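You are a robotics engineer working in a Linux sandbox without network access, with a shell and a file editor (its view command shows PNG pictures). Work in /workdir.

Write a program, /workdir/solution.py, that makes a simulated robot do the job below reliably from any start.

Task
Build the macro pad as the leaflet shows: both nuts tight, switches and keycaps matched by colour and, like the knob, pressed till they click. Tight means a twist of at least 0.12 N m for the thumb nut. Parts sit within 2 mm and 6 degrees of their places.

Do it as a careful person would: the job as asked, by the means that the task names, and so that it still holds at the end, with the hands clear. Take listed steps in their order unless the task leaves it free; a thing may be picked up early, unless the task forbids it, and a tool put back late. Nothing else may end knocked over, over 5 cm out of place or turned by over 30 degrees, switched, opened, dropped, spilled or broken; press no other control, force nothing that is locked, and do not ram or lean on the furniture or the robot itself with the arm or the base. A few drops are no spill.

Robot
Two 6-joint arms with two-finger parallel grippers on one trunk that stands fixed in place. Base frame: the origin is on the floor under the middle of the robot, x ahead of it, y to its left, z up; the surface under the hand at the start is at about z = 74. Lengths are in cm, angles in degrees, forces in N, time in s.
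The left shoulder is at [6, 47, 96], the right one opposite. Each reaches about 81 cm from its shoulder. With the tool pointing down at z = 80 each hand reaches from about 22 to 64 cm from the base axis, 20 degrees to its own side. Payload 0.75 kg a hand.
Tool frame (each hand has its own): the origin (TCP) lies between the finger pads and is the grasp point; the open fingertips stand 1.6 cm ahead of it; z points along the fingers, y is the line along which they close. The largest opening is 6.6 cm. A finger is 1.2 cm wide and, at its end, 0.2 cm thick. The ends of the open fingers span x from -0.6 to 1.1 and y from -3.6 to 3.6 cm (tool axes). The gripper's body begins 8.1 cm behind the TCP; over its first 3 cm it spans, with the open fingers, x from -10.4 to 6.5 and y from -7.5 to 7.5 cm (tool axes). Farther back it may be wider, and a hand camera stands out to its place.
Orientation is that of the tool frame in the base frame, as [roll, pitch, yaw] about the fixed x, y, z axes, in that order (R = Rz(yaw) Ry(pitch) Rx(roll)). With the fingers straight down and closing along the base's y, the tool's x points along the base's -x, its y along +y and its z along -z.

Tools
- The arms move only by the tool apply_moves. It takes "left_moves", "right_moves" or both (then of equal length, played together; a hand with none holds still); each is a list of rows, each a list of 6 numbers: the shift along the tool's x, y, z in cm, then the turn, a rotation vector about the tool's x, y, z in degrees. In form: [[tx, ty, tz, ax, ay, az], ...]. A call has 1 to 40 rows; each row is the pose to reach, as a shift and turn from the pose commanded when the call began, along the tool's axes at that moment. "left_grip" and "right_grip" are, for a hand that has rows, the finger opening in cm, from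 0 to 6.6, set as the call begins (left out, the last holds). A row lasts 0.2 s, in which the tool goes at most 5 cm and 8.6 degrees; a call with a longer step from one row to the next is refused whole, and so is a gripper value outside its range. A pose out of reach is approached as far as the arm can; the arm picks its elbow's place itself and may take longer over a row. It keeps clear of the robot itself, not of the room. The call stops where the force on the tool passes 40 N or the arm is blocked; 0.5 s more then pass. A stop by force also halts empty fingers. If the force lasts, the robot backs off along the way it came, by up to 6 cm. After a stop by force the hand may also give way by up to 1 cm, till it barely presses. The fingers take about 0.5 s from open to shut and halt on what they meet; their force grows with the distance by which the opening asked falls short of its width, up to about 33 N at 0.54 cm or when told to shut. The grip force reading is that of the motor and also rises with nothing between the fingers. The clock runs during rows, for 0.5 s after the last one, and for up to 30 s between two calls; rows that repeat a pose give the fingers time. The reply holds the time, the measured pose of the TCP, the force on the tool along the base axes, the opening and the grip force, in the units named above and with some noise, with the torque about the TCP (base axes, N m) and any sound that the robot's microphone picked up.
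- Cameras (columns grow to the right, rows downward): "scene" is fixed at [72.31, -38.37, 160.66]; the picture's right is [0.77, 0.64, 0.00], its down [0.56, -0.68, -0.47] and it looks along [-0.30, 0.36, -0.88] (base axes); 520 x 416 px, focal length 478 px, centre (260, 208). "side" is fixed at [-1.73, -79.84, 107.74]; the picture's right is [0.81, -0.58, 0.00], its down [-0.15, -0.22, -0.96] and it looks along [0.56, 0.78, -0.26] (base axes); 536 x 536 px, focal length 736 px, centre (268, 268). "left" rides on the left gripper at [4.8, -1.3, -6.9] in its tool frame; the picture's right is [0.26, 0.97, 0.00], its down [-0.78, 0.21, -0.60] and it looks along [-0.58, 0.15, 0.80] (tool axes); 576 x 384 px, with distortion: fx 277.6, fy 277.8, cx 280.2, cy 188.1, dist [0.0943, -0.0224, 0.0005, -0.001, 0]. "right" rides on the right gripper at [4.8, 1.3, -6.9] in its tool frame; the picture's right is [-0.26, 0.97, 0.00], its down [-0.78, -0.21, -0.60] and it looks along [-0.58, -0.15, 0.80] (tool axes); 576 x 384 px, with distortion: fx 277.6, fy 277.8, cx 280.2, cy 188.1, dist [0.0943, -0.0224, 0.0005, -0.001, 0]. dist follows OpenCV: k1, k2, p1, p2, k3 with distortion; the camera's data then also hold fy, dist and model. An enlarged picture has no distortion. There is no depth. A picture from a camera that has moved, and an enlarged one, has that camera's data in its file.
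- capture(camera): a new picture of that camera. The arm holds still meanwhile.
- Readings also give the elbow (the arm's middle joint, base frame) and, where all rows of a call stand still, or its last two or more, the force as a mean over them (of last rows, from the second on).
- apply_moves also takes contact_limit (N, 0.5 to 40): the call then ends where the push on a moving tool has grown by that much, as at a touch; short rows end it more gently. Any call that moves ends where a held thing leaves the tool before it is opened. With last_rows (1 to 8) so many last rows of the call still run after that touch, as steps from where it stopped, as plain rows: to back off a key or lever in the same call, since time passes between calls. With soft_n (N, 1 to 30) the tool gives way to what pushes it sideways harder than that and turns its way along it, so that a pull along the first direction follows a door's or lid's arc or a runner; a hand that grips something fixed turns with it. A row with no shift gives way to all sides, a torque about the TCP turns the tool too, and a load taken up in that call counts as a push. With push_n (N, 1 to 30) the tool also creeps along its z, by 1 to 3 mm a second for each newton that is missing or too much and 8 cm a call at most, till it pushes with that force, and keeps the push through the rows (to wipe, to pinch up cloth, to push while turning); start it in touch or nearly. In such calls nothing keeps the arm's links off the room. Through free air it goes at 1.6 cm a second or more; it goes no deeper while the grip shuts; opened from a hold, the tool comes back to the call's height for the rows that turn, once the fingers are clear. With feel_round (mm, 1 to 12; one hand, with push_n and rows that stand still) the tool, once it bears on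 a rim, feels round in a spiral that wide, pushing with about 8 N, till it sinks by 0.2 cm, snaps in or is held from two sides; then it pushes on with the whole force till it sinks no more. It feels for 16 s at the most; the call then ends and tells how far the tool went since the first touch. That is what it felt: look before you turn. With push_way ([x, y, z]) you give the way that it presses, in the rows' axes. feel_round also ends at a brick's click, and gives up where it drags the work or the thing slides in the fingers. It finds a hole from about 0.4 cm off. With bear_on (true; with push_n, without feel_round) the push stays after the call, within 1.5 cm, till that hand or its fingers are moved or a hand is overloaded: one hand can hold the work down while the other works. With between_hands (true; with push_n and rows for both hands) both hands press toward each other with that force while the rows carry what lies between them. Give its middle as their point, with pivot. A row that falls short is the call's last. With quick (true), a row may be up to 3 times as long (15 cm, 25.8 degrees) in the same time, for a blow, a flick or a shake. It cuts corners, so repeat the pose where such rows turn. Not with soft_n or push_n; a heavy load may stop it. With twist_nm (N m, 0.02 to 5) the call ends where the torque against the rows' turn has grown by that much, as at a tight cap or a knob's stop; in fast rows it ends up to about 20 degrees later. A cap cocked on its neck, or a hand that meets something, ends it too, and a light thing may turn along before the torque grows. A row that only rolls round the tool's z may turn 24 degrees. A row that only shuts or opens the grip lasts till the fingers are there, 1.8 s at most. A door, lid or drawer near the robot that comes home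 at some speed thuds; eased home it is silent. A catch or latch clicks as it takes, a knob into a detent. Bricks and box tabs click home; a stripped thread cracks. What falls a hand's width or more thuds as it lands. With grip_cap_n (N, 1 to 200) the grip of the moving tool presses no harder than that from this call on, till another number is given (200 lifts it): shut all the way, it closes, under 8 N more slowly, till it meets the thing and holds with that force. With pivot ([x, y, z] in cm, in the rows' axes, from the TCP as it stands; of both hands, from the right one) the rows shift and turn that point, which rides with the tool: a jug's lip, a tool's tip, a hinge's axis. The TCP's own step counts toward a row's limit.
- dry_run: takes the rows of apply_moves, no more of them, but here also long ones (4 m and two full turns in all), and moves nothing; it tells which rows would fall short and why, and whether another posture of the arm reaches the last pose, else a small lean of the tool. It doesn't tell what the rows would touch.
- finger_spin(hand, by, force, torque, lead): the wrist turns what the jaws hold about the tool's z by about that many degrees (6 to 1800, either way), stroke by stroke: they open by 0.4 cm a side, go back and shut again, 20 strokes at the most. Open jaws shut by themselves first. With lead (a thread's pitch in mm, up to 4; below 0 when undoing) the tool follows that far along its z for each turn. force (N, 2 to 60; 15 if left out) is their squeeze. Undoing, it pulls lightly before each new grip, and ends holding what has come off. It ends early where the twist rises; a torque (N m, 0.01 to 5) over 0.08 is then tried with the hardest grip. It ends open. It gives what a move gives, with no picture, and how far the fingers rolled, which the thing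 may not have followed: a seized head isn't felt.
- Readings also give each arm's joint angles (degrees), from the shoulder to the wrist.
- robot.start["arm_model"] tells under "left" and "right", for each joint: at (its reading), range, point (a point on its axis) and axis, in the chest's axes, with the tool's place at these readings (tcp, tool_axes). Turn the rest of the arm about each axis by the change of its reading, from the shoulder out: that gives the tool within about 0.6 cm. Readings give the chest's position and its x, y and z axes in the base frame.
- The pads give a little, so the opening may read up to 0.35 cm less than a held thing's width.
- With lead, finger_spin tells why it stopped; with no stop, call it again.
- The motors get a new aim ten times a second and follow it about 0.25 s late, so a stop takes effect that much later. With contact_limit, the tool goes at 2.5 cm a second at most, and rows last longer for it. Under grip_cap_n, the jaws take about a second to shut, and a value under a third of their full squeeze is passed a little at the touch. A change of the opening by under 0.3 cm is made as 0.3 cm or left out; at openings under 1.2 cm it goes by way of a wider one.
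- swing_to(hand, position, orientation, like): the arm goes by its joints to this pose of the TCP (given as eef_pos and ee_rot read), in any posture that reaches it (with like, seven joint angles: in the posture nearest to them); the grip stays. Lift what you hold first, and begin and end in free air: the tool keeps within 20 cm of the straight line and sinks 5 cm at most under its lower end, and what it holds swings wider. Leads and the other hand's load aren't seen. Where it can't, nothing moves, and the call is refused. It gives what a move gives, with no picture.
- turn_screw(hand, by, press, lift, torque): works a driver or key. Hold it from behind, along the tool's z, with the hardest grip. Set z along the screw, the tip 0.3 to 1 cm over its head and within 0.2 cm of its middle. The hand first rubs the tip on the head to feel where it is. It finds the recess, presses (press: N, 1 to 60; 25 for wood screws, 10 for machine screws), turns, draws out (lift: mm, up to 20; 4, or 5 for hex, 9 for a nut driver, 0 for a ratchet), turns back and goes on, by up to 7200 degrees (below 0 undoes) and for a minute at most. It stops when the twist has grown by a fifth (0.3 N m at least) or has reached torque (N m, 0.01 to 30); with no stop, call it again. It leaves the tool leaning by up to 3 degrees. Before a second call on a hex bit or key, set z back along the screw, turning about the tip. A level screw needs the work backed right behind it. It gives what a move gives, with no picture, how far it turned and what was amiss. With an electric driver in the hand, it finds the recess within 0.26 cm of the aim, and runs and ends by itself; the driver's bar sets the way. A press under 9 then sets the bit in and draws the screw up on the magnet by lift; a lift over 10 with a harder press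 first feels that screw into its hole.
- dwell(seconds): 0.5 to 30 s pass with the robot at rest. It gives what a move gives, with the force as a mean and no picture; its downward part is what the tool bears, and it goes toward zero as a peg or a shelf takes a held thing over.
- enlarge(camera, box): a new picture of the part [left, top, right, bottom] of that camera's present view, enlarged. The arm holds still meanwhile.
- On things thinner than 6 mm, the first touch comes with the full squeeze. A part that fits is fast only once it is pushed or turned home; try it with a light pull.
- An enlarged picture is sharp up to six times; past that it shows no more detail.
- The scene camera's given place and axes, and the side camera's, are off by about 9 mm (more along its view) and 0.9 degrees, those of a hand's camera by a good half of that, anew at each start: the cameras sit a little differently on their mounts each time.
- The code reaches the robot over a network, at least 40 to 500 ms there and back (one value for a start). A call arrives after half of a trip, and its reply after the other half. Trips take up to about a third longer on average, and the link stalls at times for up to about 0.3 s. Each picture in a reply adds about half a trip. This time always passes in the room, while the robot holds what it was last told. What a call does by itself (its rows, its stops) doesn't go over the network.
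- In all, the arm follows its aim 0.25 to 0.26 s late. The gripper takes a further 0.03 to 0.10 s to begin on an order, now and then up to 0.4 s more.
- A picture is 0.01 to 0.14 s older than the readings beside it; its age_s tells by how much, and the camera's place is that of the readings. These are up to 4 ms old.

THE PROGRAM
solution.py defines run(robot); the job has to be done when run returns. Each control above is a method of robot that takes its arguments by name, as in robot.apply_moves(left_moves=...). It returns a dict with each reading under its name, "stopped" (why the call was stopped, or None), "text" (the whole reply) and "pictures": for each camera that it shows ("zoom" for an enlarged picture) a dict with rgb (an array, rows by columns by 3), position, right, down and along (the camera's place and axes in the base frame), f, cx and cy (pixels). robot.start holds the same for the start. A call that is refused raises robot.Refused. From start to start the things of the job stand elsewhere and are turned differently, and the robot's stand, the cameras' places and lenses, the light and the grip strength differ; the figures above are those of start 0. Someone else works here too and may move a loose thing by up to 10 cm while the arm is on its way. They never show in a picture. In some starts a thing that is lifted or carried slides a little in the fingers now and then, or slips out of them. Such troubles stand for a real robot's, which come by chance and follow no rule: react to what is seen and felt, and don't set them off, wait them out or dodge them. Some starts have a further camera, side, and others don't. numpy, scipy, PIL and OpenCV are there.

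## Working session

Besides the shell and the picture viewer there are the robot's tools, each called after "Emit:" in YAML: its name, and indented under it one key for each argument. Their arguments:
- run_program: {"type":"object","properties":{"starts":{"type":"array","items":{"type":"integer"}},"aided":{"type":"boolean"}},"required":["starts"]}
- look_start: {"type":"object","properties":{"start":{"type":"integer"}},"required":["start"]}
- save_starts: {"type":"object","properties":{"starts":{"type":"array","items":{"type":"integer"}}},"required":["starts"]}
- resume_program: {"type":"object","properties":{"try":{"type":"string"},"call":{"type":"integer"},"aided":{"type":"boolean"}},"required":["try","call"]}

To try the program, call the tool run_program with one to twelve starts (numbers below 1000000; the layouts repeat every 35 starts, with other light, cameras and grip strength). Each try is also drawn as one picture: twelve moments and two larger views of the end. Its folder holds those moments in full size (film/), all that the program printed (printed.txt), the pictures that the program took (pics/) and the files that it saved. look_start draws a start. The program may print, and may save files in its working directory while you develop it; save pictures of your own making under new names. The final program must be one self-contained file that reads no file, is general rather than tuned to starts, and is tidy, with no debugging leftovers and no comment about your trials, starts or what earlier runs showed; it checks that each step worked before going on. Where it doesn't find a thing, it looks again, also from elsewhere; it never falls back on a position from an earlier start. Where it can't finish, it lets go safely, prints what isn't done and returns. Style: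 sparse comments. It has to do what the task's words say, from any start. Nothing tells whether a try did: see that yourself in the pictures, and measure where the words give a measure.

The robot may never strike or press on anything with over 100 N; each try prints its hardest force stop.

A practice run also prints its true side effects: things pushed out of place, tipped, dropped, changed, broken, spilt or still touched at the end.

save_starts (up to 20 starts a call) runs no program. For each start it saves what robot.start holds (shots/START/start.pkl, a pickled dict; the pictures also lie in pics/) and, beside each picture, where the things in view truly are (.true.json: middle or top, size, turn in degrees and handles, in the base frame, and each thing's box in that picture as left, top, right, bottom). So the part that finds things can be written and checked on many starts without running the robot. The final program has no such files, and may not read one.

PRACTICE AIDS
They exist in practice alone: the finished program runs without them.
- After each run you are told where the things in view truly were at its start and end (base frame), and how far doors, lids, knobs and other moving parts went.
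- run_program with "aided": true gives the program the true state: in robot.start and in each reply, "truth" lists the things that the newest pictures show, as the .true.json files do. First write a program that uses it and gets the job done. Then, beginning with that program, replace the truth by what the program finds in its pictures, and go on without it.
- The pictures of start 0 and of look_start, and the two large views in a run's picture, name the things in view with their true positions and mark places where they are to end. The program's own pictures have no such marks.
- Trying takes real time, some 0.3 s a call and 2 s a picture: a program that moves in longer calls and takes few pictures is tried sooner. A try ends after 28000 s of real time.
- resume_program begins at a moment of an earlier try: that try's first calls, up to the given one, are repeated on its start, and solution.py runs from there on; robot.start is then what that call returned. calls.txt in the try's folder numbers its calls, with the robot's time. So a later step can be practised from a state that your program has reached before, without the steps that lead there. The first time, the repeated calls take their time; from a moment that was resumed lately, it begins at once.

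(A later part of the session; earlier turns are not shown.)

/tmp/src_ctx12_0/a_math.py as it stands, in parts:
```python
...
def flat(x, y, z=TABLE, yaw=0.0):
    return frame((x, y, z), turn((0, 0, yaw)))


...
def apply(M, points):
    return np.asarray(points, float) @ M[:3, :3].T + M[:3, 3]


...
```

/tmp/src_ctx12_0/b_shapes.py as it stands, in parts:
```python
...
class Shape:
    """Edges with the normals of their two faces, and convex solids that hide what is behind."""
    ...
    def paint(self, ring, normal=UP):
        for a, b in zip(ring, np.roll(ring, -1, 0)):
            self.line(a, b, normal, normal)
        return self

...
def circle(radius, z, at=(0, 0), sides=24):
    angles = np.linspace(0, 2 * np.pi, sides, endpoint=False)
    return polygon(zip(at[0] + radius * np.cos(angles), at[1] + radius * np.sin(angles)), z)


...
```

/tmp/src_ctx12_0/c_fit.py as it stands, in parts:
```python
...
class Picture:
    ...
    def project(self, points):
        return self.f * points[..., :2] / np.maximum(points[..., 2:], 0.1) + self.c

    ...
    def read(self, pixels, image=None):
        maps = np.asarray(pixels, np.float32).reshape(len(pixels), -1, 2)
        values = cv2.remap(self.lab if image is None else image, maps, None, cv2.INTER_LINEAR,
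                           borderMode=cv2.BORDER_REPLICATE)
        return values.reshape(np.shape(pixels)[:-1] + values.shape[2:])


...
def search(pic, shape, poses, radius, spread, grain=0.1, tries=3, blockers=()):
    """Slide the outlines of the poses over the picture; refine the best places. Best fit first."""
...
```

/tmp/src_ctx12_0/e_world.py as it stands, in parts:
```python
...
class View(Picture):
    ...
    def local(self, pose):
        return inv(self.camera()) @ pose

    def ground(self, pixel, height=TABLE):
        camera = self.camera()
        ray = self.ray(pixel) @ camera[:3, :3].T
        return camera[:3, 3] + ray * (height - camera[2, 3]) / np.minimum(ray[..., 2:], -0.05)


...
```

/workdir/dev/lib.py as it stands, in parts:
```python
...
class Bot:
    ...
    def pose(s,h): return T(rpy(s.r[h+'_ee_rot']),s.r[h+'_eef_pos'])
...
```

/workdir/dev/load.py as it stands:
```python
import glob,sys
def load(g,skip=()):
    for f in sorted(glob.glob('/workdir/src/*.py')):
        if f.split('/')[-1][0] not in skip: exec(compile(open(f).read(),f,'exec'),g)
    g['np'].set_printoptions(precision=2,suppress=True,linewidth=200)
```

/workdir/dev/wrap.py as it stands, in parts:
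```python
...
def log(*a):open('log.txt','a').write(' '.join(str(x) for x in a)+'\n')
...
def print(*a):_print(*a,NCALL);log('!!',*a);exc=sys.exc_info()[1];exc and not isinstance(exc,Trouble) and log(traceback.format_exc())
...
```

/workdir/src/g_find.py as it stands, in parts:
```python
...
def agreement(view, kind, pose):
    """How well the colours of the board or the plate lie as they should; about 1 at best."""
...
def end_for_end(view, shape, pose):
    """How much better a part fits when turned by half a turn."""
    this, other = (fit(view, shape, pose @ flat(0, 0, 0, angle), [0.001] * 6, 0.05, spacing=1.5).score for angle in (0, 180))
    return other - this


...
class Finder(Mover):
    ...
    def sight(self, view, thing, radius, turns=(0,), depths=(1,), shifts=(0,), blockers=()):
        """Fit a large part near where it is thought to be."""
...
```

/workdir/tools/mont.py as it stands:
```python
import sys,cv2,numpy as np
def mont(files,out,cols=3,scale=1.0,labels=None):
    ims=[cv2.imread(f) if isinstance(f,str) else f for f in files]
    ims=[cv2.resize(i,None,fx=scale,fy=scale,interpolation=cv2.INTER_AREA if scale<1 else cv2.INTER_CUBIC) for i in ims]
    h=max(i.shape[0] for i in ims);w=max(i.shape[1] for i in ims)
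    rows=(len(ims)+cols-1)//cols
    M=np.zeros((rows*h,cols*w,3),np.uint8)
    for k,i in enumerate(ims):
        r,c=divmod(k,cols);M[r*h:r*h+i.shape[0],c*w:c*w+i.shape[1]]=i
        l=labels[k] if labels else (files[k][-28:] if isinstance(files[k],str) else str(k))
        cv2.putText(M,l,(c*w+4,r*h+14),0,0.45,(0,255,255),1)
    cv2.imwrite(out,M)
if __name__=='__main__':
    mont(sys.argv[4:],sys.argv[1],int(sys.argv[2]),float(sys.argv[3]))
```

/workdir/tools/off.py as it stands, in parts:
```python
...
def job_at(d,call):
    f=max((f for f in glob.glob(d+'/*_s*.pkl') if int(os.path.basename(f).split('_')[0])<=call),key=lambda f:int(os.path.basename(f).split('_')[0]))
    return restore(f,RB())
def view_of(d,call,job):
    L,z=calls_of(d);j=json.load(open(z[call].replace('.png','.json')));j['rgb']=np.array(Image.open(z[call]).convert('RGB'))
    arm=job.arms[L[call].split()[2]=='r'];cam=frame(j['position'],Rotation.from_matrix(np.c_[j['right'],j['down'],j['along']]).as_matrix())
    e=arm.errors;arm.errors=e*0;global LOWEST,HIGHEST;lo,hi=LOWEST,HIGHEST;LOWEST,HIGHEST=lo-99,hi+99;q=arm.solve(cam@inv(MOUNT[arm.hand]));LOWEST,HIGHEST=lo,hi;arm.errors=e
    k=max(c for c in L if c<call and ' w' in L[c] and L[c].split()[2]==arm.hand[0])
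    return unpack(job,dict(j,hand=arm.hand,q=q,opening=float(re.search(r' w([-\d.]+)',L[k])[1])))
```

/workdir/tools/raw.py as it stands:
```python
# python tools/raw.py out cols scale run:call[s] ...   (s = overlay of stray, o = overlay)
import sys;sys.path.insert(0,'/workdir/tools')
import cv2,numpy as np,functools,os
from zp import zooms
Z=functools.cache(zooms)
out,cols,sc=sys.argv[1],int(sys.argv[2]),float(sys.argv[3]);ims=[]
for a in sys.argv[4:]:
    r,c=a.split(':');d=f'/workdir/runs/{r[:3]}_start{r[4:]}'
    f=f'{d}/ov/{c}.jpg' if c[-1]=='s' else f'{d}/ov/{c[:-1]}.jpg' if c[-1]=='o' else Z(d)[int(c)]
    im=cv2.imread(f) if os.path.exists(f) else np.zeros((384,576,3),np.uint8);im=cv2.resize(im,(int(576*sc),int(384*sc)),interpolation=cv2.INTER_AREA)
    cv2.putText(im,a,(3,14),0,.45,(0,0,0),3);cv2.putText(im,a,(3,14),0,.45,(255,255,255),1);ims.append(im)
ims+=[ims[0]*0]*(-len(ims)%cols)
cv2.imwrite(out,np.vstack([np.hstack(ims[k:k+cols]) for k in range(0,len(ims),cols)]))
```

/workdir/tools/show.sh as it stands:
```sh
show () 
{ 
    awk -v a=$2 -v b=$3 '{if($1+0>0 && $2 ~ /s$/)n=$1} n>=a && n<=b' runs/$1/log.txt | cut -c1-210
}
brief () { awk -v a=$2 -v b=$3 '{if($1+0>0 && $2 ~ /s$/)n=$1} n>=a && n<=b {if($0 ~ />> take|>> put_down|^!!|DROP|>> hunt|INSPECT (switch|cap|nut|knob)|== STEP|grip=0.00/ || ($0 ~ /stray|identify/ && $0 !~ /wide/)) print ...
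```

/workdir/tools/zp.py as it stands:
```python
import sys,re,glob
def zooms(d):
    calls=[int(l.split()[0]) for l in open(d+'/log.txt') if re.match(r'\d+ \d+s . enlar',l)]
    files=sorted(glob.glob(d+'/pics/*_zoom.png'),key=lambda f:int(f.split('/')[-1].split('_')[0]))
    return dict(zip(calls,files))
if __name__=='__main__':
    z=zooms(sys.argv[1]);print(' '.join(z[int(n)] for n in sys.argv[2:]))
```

```bash
cd /workdir && cat > /tmp/t3.py <<'EOF'
exec(open('/workdir/tools/off.py').read())
out=[]
for d in sorted(glob.glob('runs/049_*')+glob.glob('runs/050_*')):
    L=open(d+'/log.txt').read().split('\n')
    for i,l in enumerate(L):
        m=re.match(r'>> take (board|plate)',l)
        if not m:continue
        k=next(j for j in range(i,len(L)) if 'enlar' in L[j]);call=int(L[k].split()[0])
        if float(L[k+2].split()[2])<0.52:continue
        job=job_at(d,call);t=next((t for t in job.loose if t.kind==m[1]),None)
        if t is None:continue
        v=view_of(d,call,job);f=job.sight(v,t,1.5,(-5,0,5))
        tag=''
        if not f or f.score<0.7:
            c=v.ground(v.c,TABLE+0.5);t.pose=flat(*c[:2],TABLE+.5);f=job.sight(v,t,3,range(0,180,9),(0.85,1,1.1));tag='wide'
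        if not f:continue
        g=fit(v,t.shape,f.pose@flat(0,0,0,180),(2,2,2,12,12,8),0.3)
        e=end_for_end(v,t.shape,f.pose);a=agreement(v,t.kind,g.pose)-agreement(v,t.kind,f.pose)
        out.append((t.kind,d[5:],call,round(f.score,2),round(e,3),round(g.score-f.score,3),round(a,2),tag))
for k in('board','plate'):
    o=[x for x in out if x[0]==k];print(k,len(o),'e',np.percentile([x[4] for x in o],[0,50,90,100]),'a',np.percentile([x[6] for x in o],[0,50,90,100]))
    for x in sorted(o,key=lambda x:-x[4]-0.4*x[6])[:4]+sorted(o,key=lambda x:-x[4])[:3]:print('  ',*x)
print([x for x in out if '216' in x[1]])
EOF
time python /tmp/t3.py
```

```text
board 30 e [-0.15 -0.07 -0.    0.01] a [-0.7  -0.58 -0.02  0.01]
   board 050_start216 482 0.6 -0.077 -0.066 -0.04 wide
   board 050_start209 299 0.62 -0.089 -0.076 -0.02 wide
   board 049_start200 91 0.93 -0.128 -0.128 0.0 
   board 050_start210 158 0.95 -0.138 -0.138 0.01 
   board 050_start213 144 0.83 0.015 0.017 -0.55 
   board 050_start209 156 0.86 0.005 0.007 -0.56 
   board 050_start216 250 0.53 -0.0 0.018 -0.68 wide
plate 42 e [-0.11 -0.09 -0.07  0.08] a [-0.73 -0.65 -0.23  0.11]
   plate 049_start205 208 0.65 0.08 0.111 -0.09 wide
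   plate 050_start217 249 0.68 0.075 0.099 -0.12 wide
   plate 050_start208 354 0.78 -0.099 -0.11 0.1 wide
   plate 050_start217 264 0.78 -0.104 -0.108 0.11 wide
   plate 049_start205 208 0.65 0.08 0.111 -0.09 wide
   plate 050_start217 249 0.68 0.075 0.099 -0.12 wide
   plate 050_start217 223 0.57 -0.015 -0.017 -0.2 wide
[('board', '050_start216', 106, 0.89, -0.023, -0.018, np.float64(-0.67), ''), ('board', '050_start216', 131, 0.89, -0.007, -0.012, np.float64(-0.62), ''), ('board', '050_start216', 250, 0.53, -0.0, 0.018, np.float64(-0.68), 'wide'), ('board', '050_start216', 482, 0.6, -0.077, -0.066, np.float64(-0.04), 'wide'), ('plate', '050_start216', 527, 0.98, -0.079, -0.08, np.float64(-0.66), '')]
real	0m22.261s
user	0m21.744s
sys	0m0.266s
```

```bash
cd /workdir && . tools/show.sh; brief 050_start206 700 880 | head -50; echo; brief 050_start213 670 800 | head -22; echo; brief 050_start211 640 790 | head -36
```

```text
701: 701 1053s l apply 3r grip=0.00 -> [48.96, 11.16, 82.53] F[-6.8, 4.4, 0.0] Tz0.06 w0.0 g26.1 
701: ## DROP knob [48.84 12.22 82.56] over pad
701: !! the knob: injected drop
708: INSPECT knob 0.23 [-0. 0.01 0.19 0.03 -1.8 0.1 ] 
712: >> hunt knob [939]
720: stray None knob 0.5 [51.24 10.55 75.02] tilt 96 
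771: >> take knob way(left a300 l0 sl0 p1 o3.2 c0.1 None) [1005]
774: identify knob 0.44 284 [ 0.03 -0.01 0.01 0.11 0.63 2.87] 
774: stray None knob 0.59 [37.22 7.7 75.06] tilt 180 
774: >> take knob way(left a315 l0 sl0 p0 o3.2 c7.1 [37. 8.]) [1013]
776: identify knob 0.43 273 [ 0.05 -0.06 0.06 -0.1 0.6 -0.14] 
776: stray None knob 0.53 [37.23 7.66 75.06] tilt 180 
779: 779 1178s l apply 3r grip=0.00 -> [37.39, 6.47, 75.57] F[-1.9, 3.1, 2.0] Tz0.03 w1.76 g32.4 
780: >> put_down [1022]
791: >> take knob way(left a0 l0 sl0 p1 o3.2 c0.0 None) [1034]
793: identify knob 0.42 283 [-0.03 0.01 0.04 0.22 0.74 1.15] 
793: stray None knob 0.55 [36.85 8.08 75.06] tilt 180 
793: >> take knob way(left a315 l0 sl0 p0 o3.2 c7.1 [37. 8.]) [1037]
795: identify knob 0.42 276 [ 0.05 -0.02 0.03 0.19 0.77 0.92] 
795: stray None knob 0.4 [36.92 8.03 74.55] tilt 0 
799: >> take knob way(left a315 l0 sl0 p1 o3.2 c0.1 None) [1047]
801: identify knob 0.42 280 [ 0.01 -0.02 0.02 0.19 0.66 2.29] 
801: stray None knob 0.41 [37.02 7.95 74.55] tilt 0 
805: >> take knob way(left a315 l0 sl0 p1 o3.2 c0.0 None) [1056]
807: identify knob 0.41 281 [ 0.03 0.02 -0.01 0.24 0.56 0.79] 
807: stray None knob 0.4 [37.11 7.97 74.55] tilt 0 
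811: >> take knob way(left a315 l0 sl0 p1 o3.2 c0.1 None) [1065]
813: identify knob 0.42 285 [ 0. -0.02 0.02 0.18 0.62 -3.55] 
813: stray None knob 0.53 [36.83 8.04 75.06] tilt 180 
813: >> take knob way(left a315 l0 sl0 p0 o3.2 c7.1 [37. 8.]) [1069]
815: identify knob 0.4 274 [ 0.08 -0.02 0.02 0.04 0.78 2.62] 
815: stray None knob 0.4 [36.93 8. 74.55] tilt 0 
819: >> take knob way(left a315 l0 sl0 p1 o3.2 c0.0 None) [1078]
821: identify knob 0.4 281 [ 0.05 -0.02 0.01 0.15 0.72 -0.6 ] 
821: stray None knob 0.51 [36.87 8.06 75.06] tilt 180 
821: >> take knob way(left a315 l0 sl0 p0 o3.2 c7.1 [37. 8.]) [1082]
823: identify knob 0.41 275 [ 0.03 -0.02 -0. 0.35 0.8 0.41] 
823: stray None knob 0.42 [36.92 8.02 74.55] tilt 0 
827: >> take knob way(left a315 l0 sl0 p1 o3.2 c0.1 None) [1091]
829: identify knob 0.42 285 [ 0.02 -0.05 0.01 0.15 0.64 0.79] 
829: stray None knob 0.53 [36.85 8.03 75.06] tilt 180 
829: >> take knob way(left a315 l0 sl0 p0 o3.2 c7.1 [37. 8.]) [1098]
831: identify knob 0.43 275 [0.08 0. 0.03 0.15 0.68 2.8 ] 
831: stray None knob 0.53 [36.89 8.05 75.06] tilt 180 
835: 835 1275s l apply 3r grip=0.00 -> [37.17, 6.74, 75.73] F[0.3, 0.3, 3.6] Tz-0.04 w1.78 g32.8 
836: >> put_down [1106]
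848: >> take knob way(left a0 l0 sl0 p1 o3.2 c0.0 None) [1119]
850: identify knob 0.44 284 [ 0.02 -0.03 0.07 0.02 0.69 -0.43] 
850: stray None knob 0.56 [37.02 8. 75.06] tilt 180 
850: >> take knob way(left a315 l0 sl0 p0 o3.2 c7.1 [37. 8.]) [1122]

671: 671 1157s l apply 3r grip=0.00 -> [43.53, 10.61, 81.74] F[-4.9, 4.3, 0.5] Tz0.01 w0.0 g24.0 
671: ## DROP knob [41.84 9.25 81.57] 
671: !! the knob: injected drop
678: INSPECT knob 0.21 [ 0.01 0.02 0.24 0.27 -0.76 0.05] 
678: >> take knob way(left a315 l0 sl0 p1 o3.2 c0.0 None) [1024]
680: identify nut 0.68 223 [ 0.23 -0.26 0.06 0.29 0.55 -0.1 ] 
680: stray None knob 0.22 [39.46 7.81 74.89] tilt 24 
688: >> take knob way(left a300 l0 sl0 p1 o3.2 c0.0 None) [1038]
690: identify knob 0.44 283 [-0.02 -0.03 0.03 0.29 0.31 -0.97] 
690: stray None knob 0.34 [34.08 4.99 74.55] tilt 0 
694: 694 1200s l apply 3r grip=0.00 -> [33.98, 4.64, 75.74] F[-0.7, 2.8, 2.5] Tz-0.03 w1.79 g31.2 
777: !! the knob: the knob does not enter its place
779: >> put_down [1197]
794: INSPECT knob 0.22 [-0.01 0.02 0.3 -0.43 -0.88 0.15] 
794: >> take knob way(left a0 l0 sl0 p1 o3.2 c0.0 None) [1219]
796: identify knob 0.43 286 [-0.01 0.1 0.06 0.41 0.32 0.63] 
796: stray None knob 0.35 [34.2 4.94 74.55] tilt 0 

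642: 642 990s l apply 3r grip=0.00 -> [46.48, 9.1, 82.47] F[0.4, -1.5, 1.0] Tz0.02 w0.0 g24.0 
642: ## DROP knob [44.57 8.2 82.21] over pad
642: !! the knob: injected drop
649: INSPECT knob 0.21 [-0.03 0.04 0.42 -1.51 -2.05 -0.41] 
653: >> hunt knob [917]
661: stray None knob 0.66 [38.14 7.7 75.06] tilt 180 
661: >> take knob way(left a300 l0 sl0 p0 o3.2 c7.1 [38. 8.]) [931]
663: identify knob 0.39 276 [-0.01 0.09 -0.1 0.43 0.65 2.56] 
663: stray None knob 0.49 [38.13 7.77 75.06] tilt 180 
667: 667 1032s l apply 3r grip=0.00 -> [38.53, 7.16, 75.87] F[1.3, -1.4, 5.4] Tz-0.04 w1.78 g31.2 
668: >> put_down [941]
681: >> take knob way(left a330 l0 sl0 p1 o3.2 c0.0 None) [960]
683: identify nut 0.37 241 [-0.03 0.02 0.85 0.29 -0.38 1.46] 
683: stray None knob 0.4 [38.24 7.71 74.55] tilt 0 
687: >> hunt knob [969]
695: stray None knob 0.55 [38.05 7.85 75.06] tilt 180 
697: stray None knob 0.32 [43.9 13.44 76.14] tilt 86 
697: >> take knob way(left a300 l0 sl0 p0 o3.2 c7.1 [38. 8.]) [987]
699: identify knob 0.37 273 [ 0.02 -0.03 -0. 0.39 0.62 1.52] 
699: stray None knob 0.43 [38.19 7.69 74.55] tilt 0 
703: >> hunt knob [997]
711: stray None knob 0.63 [38.06 7.8 75.06] tilt 180 
713: stray None knob 0.33 [44.12 13.79 76.25] tilt 110 
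713: >> take knob way(left a300 l0 sl0 p0 o3.2 c7.1 [38. 8.]) [1015]
715: identify nut 0.38 229 [-0.02 0.11 0.84 -0.18 -0.7 0.25] 
715: stray None knob 0.43 [38.18 7.73 74.55] tilt 0 
719: >> take knob way(left a300 l0 sl0 p1 o3.2 c0.1 None) [1024]
721: identify nut 0.38 236 [-0.05 0.04 0.82 -0.36 -0.69 2.1 ] 
721: stray None knob 0.42 [38.17 7.72 74.55] tilt 0 
725: >> take knob way(left a315 l0 sl0 p1 o3.2 c0.1 None) [1033]
727: identify nut 0.37 239 [-0.05 0.03 0.83 0.26 -0.38 1.13] 
727: stray None knob 0.39 [38.25 7.72 74.55] tilt 0 
731: >> take knob way(left a300 l0 sl0 p1 o3.2 c0.1 None) [1041]
733: identify nut 0.37 235 [-0.04 0.05 0.86 -0.1 -0.35 1.82] 
733: stray None knob 0.41 [38.15 7.73 74.55] tilt 0 
737: >> take knob way(left a300 l0 sl0 p1 o3.2 c0.0 None) [1049]
```

```bash
cd /workdir && python tools/raw.py /tmp/m.png 3 0.9 050_206:793 050_206:793s 050_206:801s 050_211:683 050_213:690 050_213:690s; cat src/b_shapes.py | sed -n 60,182p
```

```text
def square(half, z, at=(0, 0), cut=0.0):
    h, c = half, half - cut
    corners = [(-c, -h), (c, -h), (h, -c), (h, c), (c, h), (-c, h), (-h, c), (-h, -c)]
    return polygon(corners if cut else corners[::2], z) + (*at, 0)


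def circle(radius, z, at=(0, 0), sides=24):
    angles = np.linspace(0, 2 * np.pi, sides, endpoint=False)
    return polygon(zip(at[0] + radius * np.cos(angles), at[1] + radius * np.sin(angles)), z)


SEATS = {'red': (-3.9, 1.6), 'orange': (-1.3, 1.6), 'yellow': (1.3, 1.6), 'green': (-3.9, -1.6),
         'blue': (-1.3, -1.6), 'purple': (1.3, -1.6), 'pink': (3.9, -1.6)}
ENCODER, STUDS = (3.9, 1.6), ((-6.4, 0.0), (6.4, 0.0))
FLOOR, RIM, DECK, STUD_TOP = 1.2, 1.8, 2.3, 3.3
PAD_X, TIP_Z = 0.36, 1.665


def case_shape():
    long, wide, x, y, notch, usb = 7.8, 3.3, 5.36, 2.66, 1.51, (-4.07, -2.95)
    shape = Shape().body(oblong(-long, long, -wide, wide, 0.2), oblong(-long, long, -wide, wide, 0.79))
    shape.solid(oblong(-long, long, -wide, wide, 0.2), oblong(-long, long, -wide, wide, FLOOR))
    for wall in ([(-long, -wide), (-notch, -wide), (-notch, -y), (-x, -y), (-x, y), (usb[0], y), (usb[0], wide), (-long, wide)],
                 [(usb[1], y), (-notch, y), (-notch, wide), (usb[1], wide)],
                 [(long, wide), (notch, wide), (notch, y), (x, y), (x, -y), (notch, -y), (notch, -wide), (long, -wide)]):
        shape.body(polygon(wall, FLOOR), polygon(wall, RIM), convex=False)
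    for block in ((-long, -x, -wide, wide), (x, long, -wide, wide), (-long, -notch, -wide, -y), (notch, long, -wide, -y),
                  (notch, long, y, wide), (usb[1], -notch, y, wide), (-long, usb[0], y, wide)):
        shape.solid(oblong(*block, 0.2), oblong(*block, RIM))
    for x0, x1, side in ((-notch, notch, wide), (-notch, notch, -wide), (*usb, wide)):
        shape.line((x0, side, FLOOR), (x1, side, FLOOR))
    for at in STUDS:
        shape.body(circle(0.25, RIM, at, 12), circle(0.25, 3.18, at, 12), circle(0.15, STUD_TOP, at, 12))
    return shape


def encoder_shape():
    shape = Shape().body(square(0.66, 0.5, ENCODER), square(0.66, 1.17, ENCODER))
    return shape.body(circle(0.3, 1.17, ENCODER, 16), circle(0.3, 2.45, ENCODER, 16), circle(0.22, 2.57, ENCODER, 16))


def board_shape():
    shape = encoder_shape().body(oblong(-5.3, 5.3, -2.6, 2.6, 0.03), oblong(-5.3, 5.3, -2.6, 2.6, 0.5))
    for x, y in SEATS.values():
        for dx, dy in ((0.4, 0), (0, 0.4), (-0.4, 0), (0, -0.4)):
            shape.paint(circle(0.135, 0.5, (x + dx, y + dy), 8))
    return shape.body(oblong(-3.94, -3.12, 2.6, 3.06, 0.06), oblong(-3.94, -3.12, 2.6, 3.06, 0.28))


def plate_shape():
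    shape = Shape().body(oblong(-7.4, 7.4, -2.9, 2.9, 0.015), oblong(-7.4, 7.4, -2.9, 2.9, 0.5))
    for at in SEATS.values():
        shape.paint(square(1.09, 0.5, at))
    for at in STUDS:
        shape.paint(circle(0.288, 0.5, at, 12))
    return shape.paint(square(0.82, 0.5, ENCODER))


def hollows_shape():
    """The edges that show inside the plate's holes."""
    shape = Shape()
    for at, half in [(at, 0.72) for at in SEATS.values()] + [(ENCODER, 0.82)]:
        top, foot = square(half, DECK, at), square(half, RIM, at)
        shape.paint(top).paint(foot).paint(square(half, RIM - 0.1, at))
        for a, b in zip(top, foot):
            shape.line(a, b)
    return shape


def stem_shape():
    a, t = 0.2, 0.065
    cross = [(a, -t), (a, t), (t, t), (t, a), (-t, a), (-t, t), (-a, t), (-a, -t), (-t, -t), (-t, -a), (t, -a), (t, -t)]
    shape = Shape().body(polygon(cross, 1.15), polygon(cross, 1.5), convex=False, foot=False)
    shape.solid(oblong(-a, a, -t, t, 1.15), oblong(-a, a, -t, t, 1.5)).solid(oblong(-t, t, -a, a, 1.15), oblong(-t, t, -a, a, 1.5))
    return shape.paint(square(0.341, 1.155))


def switch_shape():
    shape = stem_shape().body(square(0.6, 0, cut=0.045), square(0.7, 0.11, cut=0.055), square(0.7, 0.485, cut=0.055))
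    shape.body(square(0.78, 0.485), square(0.78, 0.595))
    return shape.body(square(0.757, 0.595, cut=0.085), square(0.757, 0.85, cut=0.085), square(0.59, 1.15, cut=0.085))


def cap_shape():
    shape = Shape().body(square(0.9, 0.02, cut=0.077), square(0.9, 0.47, cut=0.077), square(0.707, 1.15, cut=0.072))
    return shape.paint(square(0.765, 0.02, cut=0.07), -UP).paint(square(0.4, 0.04, cut=0.08), -UP)


def nut_shape():
    shape = Shape().body(circle(0.89, 0.05), circle(0.89, 0.925), circle(0.844, 1.0))
    return shape.paint(circle(0.289, 1.0, sides=12)).paint(circle(0.37, 0.05, sides=12), -UP)


def knob_shape():
    shape = Shape().body(circle(0.95, 0.05), circle(0.95, 1.38)).paint(circle(0.39, 0.01, sides=12), -UP)
    return shape.body(circle(0.92, 1.38), circle(0.92, 1.58), circle(0.84, 1.66), foot=False)


def knurled(shape, radius, top):
    lines = Shape()
    for a, b in zip(circle(radius, 0.15, sides=10), circle(radius, top, sides=10)):
        lines.line(a, b, unit(a * (1, 1, 0)), unit(a * (1, 1, 0)))
    return shape.joined(lines, np.eye(4))


def finger_shape(opening, extra=0.0):
    shape, grow = Shape(), np.array([-extra, extra])
    for side in (1, -1):
        root, tip = (sorted(side * (opening / 2 + grow + y)) for y in ((0.551, 2.781), (-0.004, 0.175)))
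        shape.body(oblong(*grow + (-2.158, 1.997), *root, -4.1), oblong(*grow + (-0.132, 0.862), *tip, TIP_Z + extra))
    shape.edges = [(*edge[:4], False) for edge in shape.edges if max(edge[0][2], edge[1][2]) > 0]
    return shape


SHAPES = {'case': case_shape(), 'board': board_shape(), 'plate': plate_shape(), 'switch': switch_shape(),
          'cap': cap_shape(), 'nut': nut_shape(), 'knob': knob_shape(), 'stem': stem_shape(),
          'tray': Shape().solid(oblong(-6.5, 6.5, -12.2, 12.2, 0), oblong(-6.5, 6.5, -12.2, 12.2, 1.3))}
KNURLED = {'nut': knurled(SHAPES['nut'], 0.89, 0.85), 'knob': knurled(SHAPES['knob'], 0.95, 1.3)}
BENEATH = hollows_shape().joined(SHAPES['case'], np.eye(4)).joined(encoder_shape(), frame(FLOOR * UP))
```

View /tmp/m.png

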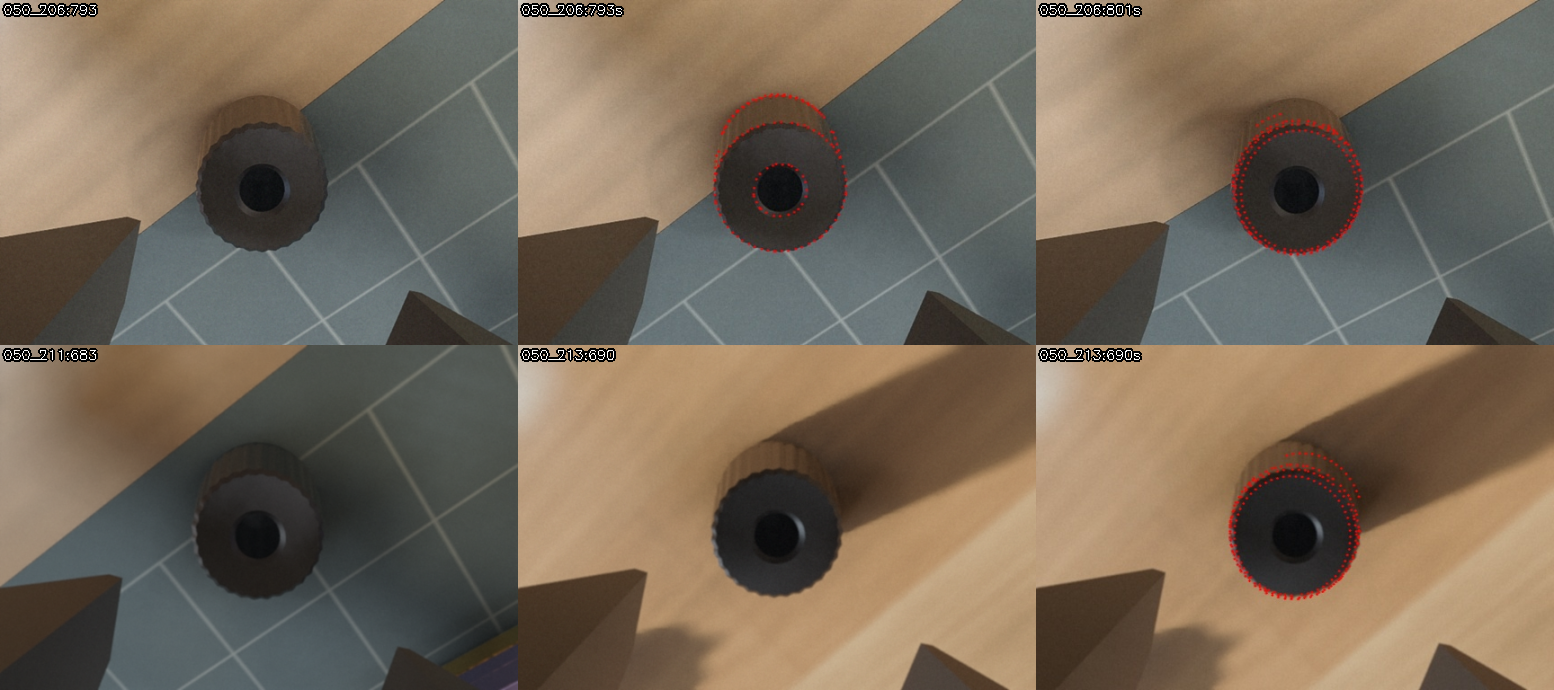

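```bash
cd /workdir && cat > /tmp/t4.py <<'EOF'
exec(open('/workdir/tools/off.py').read())
V=[]
for d in sorted(glob.glob('runs/049_*')+glob.glob('runs/050_*')):
    L=open(d+'/log.txt').read().split('\n');n=0
    for i,l in enumerate(L):
        m=re.match(r'\s+stray None knob ([\d.]+) \[([^\]]*)\] tilt (\d+) *$',l)
        if not m:continue
        k=next(j for j in range(i,0,-1) if 'enlar' in L[j]);call=int(L[k].split()[0])
        if float(m[1])<0.33 or n>5:continue
        n+=1
        job=job_at(d,call);v=view_of(d,call,job);mid=np.array(m[2].split(),float)
        if 30<int(m[3])<150:continue
        f=search(v,SHAPES['knob'],[v.local(flat(*mid[:2],TABLE))],0.6,(0.5,0.5,0.25,1,1,10),0.06,2)[0]
        sc=[fit(v,Shape().paint(circle(r,1.66)),f.pose,[0.04]*6,g,spacing=2).score for r,g in((.39,.04),(.33,.04),(.33,.08),(.31,.08))]
        lum=lambda rs:np.median(v.read(v.project(apply(f.pose,np.vstack([circle(r,1.66) for r in rs])))[None],v.rgb)[0].mean(1))
        print(d[5:],call,m[1],m[3],round(f.score,2),np.round(sc,2),round((lum((.1,.2))+3)/(lum((.55,.7))+3),2))
EOF
time python /tmp/t4.py
```

```text
049_start185 1081 0.78 0 0.78 [0.02 0.02 0.02 0.02] 0.99
049_start185 1107 0.61 0 0.62 [0.03 0.03 0.03 0.03] 0.96
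049_start186 1250 0.71 0 0.69 [0.02 0.02 0.02 0.02] 0.99
049_start186 1252 0.81 0 0.8 [0.02 0.02 0.02 0.03] 1.01
049_start186 1284 0.64 0 0.63 [0.01 0.02 0.02 0.02] 0.99
049_start190 1396 0.64 0 0.64 [0.03 0.02 0.02 0.02] 1.0
049_start190 1422 0.53 0 0.58 [0.03 0.03 0.03 0.03] 1.08
049_start191 1137 0.66 0 0.65 [0.06 0.05 0.05 0.06] 1.03
049_start191 1167 0.6 0 0.6 [0.01 0.01 0.01 0.02] 0.99
049_start194 1199 0.59 0 0.72 [0.04 0.05 0.05 0.03] 1.02
049_start194 1201 0.8 0 0.81 [0.05 0.04 0.05 0.05] 0.99
049_start194 1223 0.57 0 0.57 [0.02 0.01 0.01 0.01] 0.97
049_start197 1314 0.72 0 0.72 [0.03 0.03 0.03 0.03] 1.0
049_start197 1345 0.6 0 0.66 [0.07 0.08 0.08 0.09] 0.84
049_start200 1180 0.68 0 0.67 [0.01 0.02 0.02 0.02] 1.0
049_start200 1182 0.79 0 0.78 [0.01 0.01 0.01 0.01] 1.0
049_start200 1208 0.63 0 0.64 [0.01 0.01 0.01 0.01] 0.88
049_start201 1172 0.63 0 0.64 [0.06 0.06 0.07 0.06] 1.01
049_start201 1197 0.58 0 0.64 [0.06 0.08 0.08 0.08] 1.0
049_start202 1286 0.82 0 0.81 [0.01 0.01 0.01 0.01] 1.0
049_start202 1305 0.57 0 0.57 [0.09 0.09 0.09 0.1 ] 0.83
049_start204 1170 0.66 0 0.67 [0.06 0.06 0.07 0.08] 1.0
049_start204 1200 0.63 0 0.63 [0.07 0.06 0.06 0.06] 0.95
049_start205 1546 0.66 0 0.67 [0.01 0.01 0.01 0.01] 1.01
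049_start205 1569 0.66 0 0.64 [0.05 0.03 0.04 0.04] 0.98
050_start206 669 0.59 0 0.58 [0.02 0.01 0.01 0.01] 0.97
050_start206 690 0.56 0 0.66 [0.06 0.07 0.07 0.07] 0.85
050_start206 774 0.59 180 0.45 [0.29 0.31 0.32 0.63] 0.34
050_start206 776 0.53 180 0.42 [0.28 0.22 0.64 0.64] 0.43
050_start206 793 0.55 180 0.43 [0.28 0.24 0.24 0.63] 0.4
050_start208 1750 0.66 0 0.65 [0.04 0.05 0.05 0.04] 1.0
050_start208 1769 0.58 0 0.68 [0.05 0.06 0.06 0.06] 1.09
050_start209 1185 0.66 0 0.66 [0.03 0.03 0.03 0.03] 1.01
050_start209 1206 0.61 0 0.61 [0.01 0.01 0.01 0.01] 1.0
050_start209 1251 0.59 0 0.58 [0.01 0.01 0.01 0.01] 1.02
050_start210 870 0.64 0 0.64 [0.01 0.01 0.01 0.01] 1.01
050_start210 891 0.78 0 0.78 [0.05 0.06 0.05 0.06] 1.06
050_start210 912 0.64 0 0.75 [0.07 0.06 0.06 0.06] 0.85
050_start211 609 0.64 0 0.62 [0.02 0.01 0.01 0.01] 0.92
050_start211 630 0.52 0 0.62 [0.02 0.02 0.02 0.02] 0.93
050_start211 661 0.66 180 0.51 [0.86 0.4  0.39 0.34] 0.29
050_start211 663 0.49 180 0.39 [0.43 0.3  0.64 0.46] 0.36
050_start211 683 0.4 0 0.35 [0.22 0.42 0.63 0.48] 0.49
050_start211 695 0.55 180 0.5 [0.83 0.41 0.4  0.34] 0.31
050_start212 1650 0.68 0 0.68 [0.06 0.06 0.06 0.06] 1.02
050_start212 1675 0.54 0 0.64 [0.04 0.04 0.04 0.03] 0.81
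050_start212 1699 0.53 0 0.61 [0.03 0.04 0.04 0.04] 0.76
050_start213 645 0.72 0 0.71 [0.07 0.06 0.06 0.07] 1.0
050_start213 664 0.48 0 0.59 [0.03 0.04 0.04 0.03] 0.98
050_start213 690 0.34 0 0.43 [0.33 0.31 0.31 0.26] 0.38
050_start213 796 0.35 0 0.44 [0.22 0.28 0.28 0.24] 0.41
050_start213 911 0.34 0 0.43 [0.32 0.3  0.3  0.26] 0.39
050_start213 917 0.34 0 0.43 [0.32 0.27 0.26 0.23] 0.4
050_start214 654 0.76 0 0.76 [0.01 0.01 0.01 0.01] 1.0
050_start214 675 0.68 0 0.69 [0.01 0.01 0.01 0.01] 0.98
050_start214 696 0.67 0 0.69 [0.01 0.01 0.01 0.01] 1.0
050_start216 1104 0.79 0 0.79 [0.01 0.01 0.01 0.01] 1.01
050_start216 1129 0.57 0 0.67 [0.03 0.03 0.03 0.03] 0.98
050_start216 1151 0.6 0 0.6 [0.03 0.02 0.03 0.02] 0.95
real	0m5.096s
user	0m4.923s
sys	0m0.212s
```

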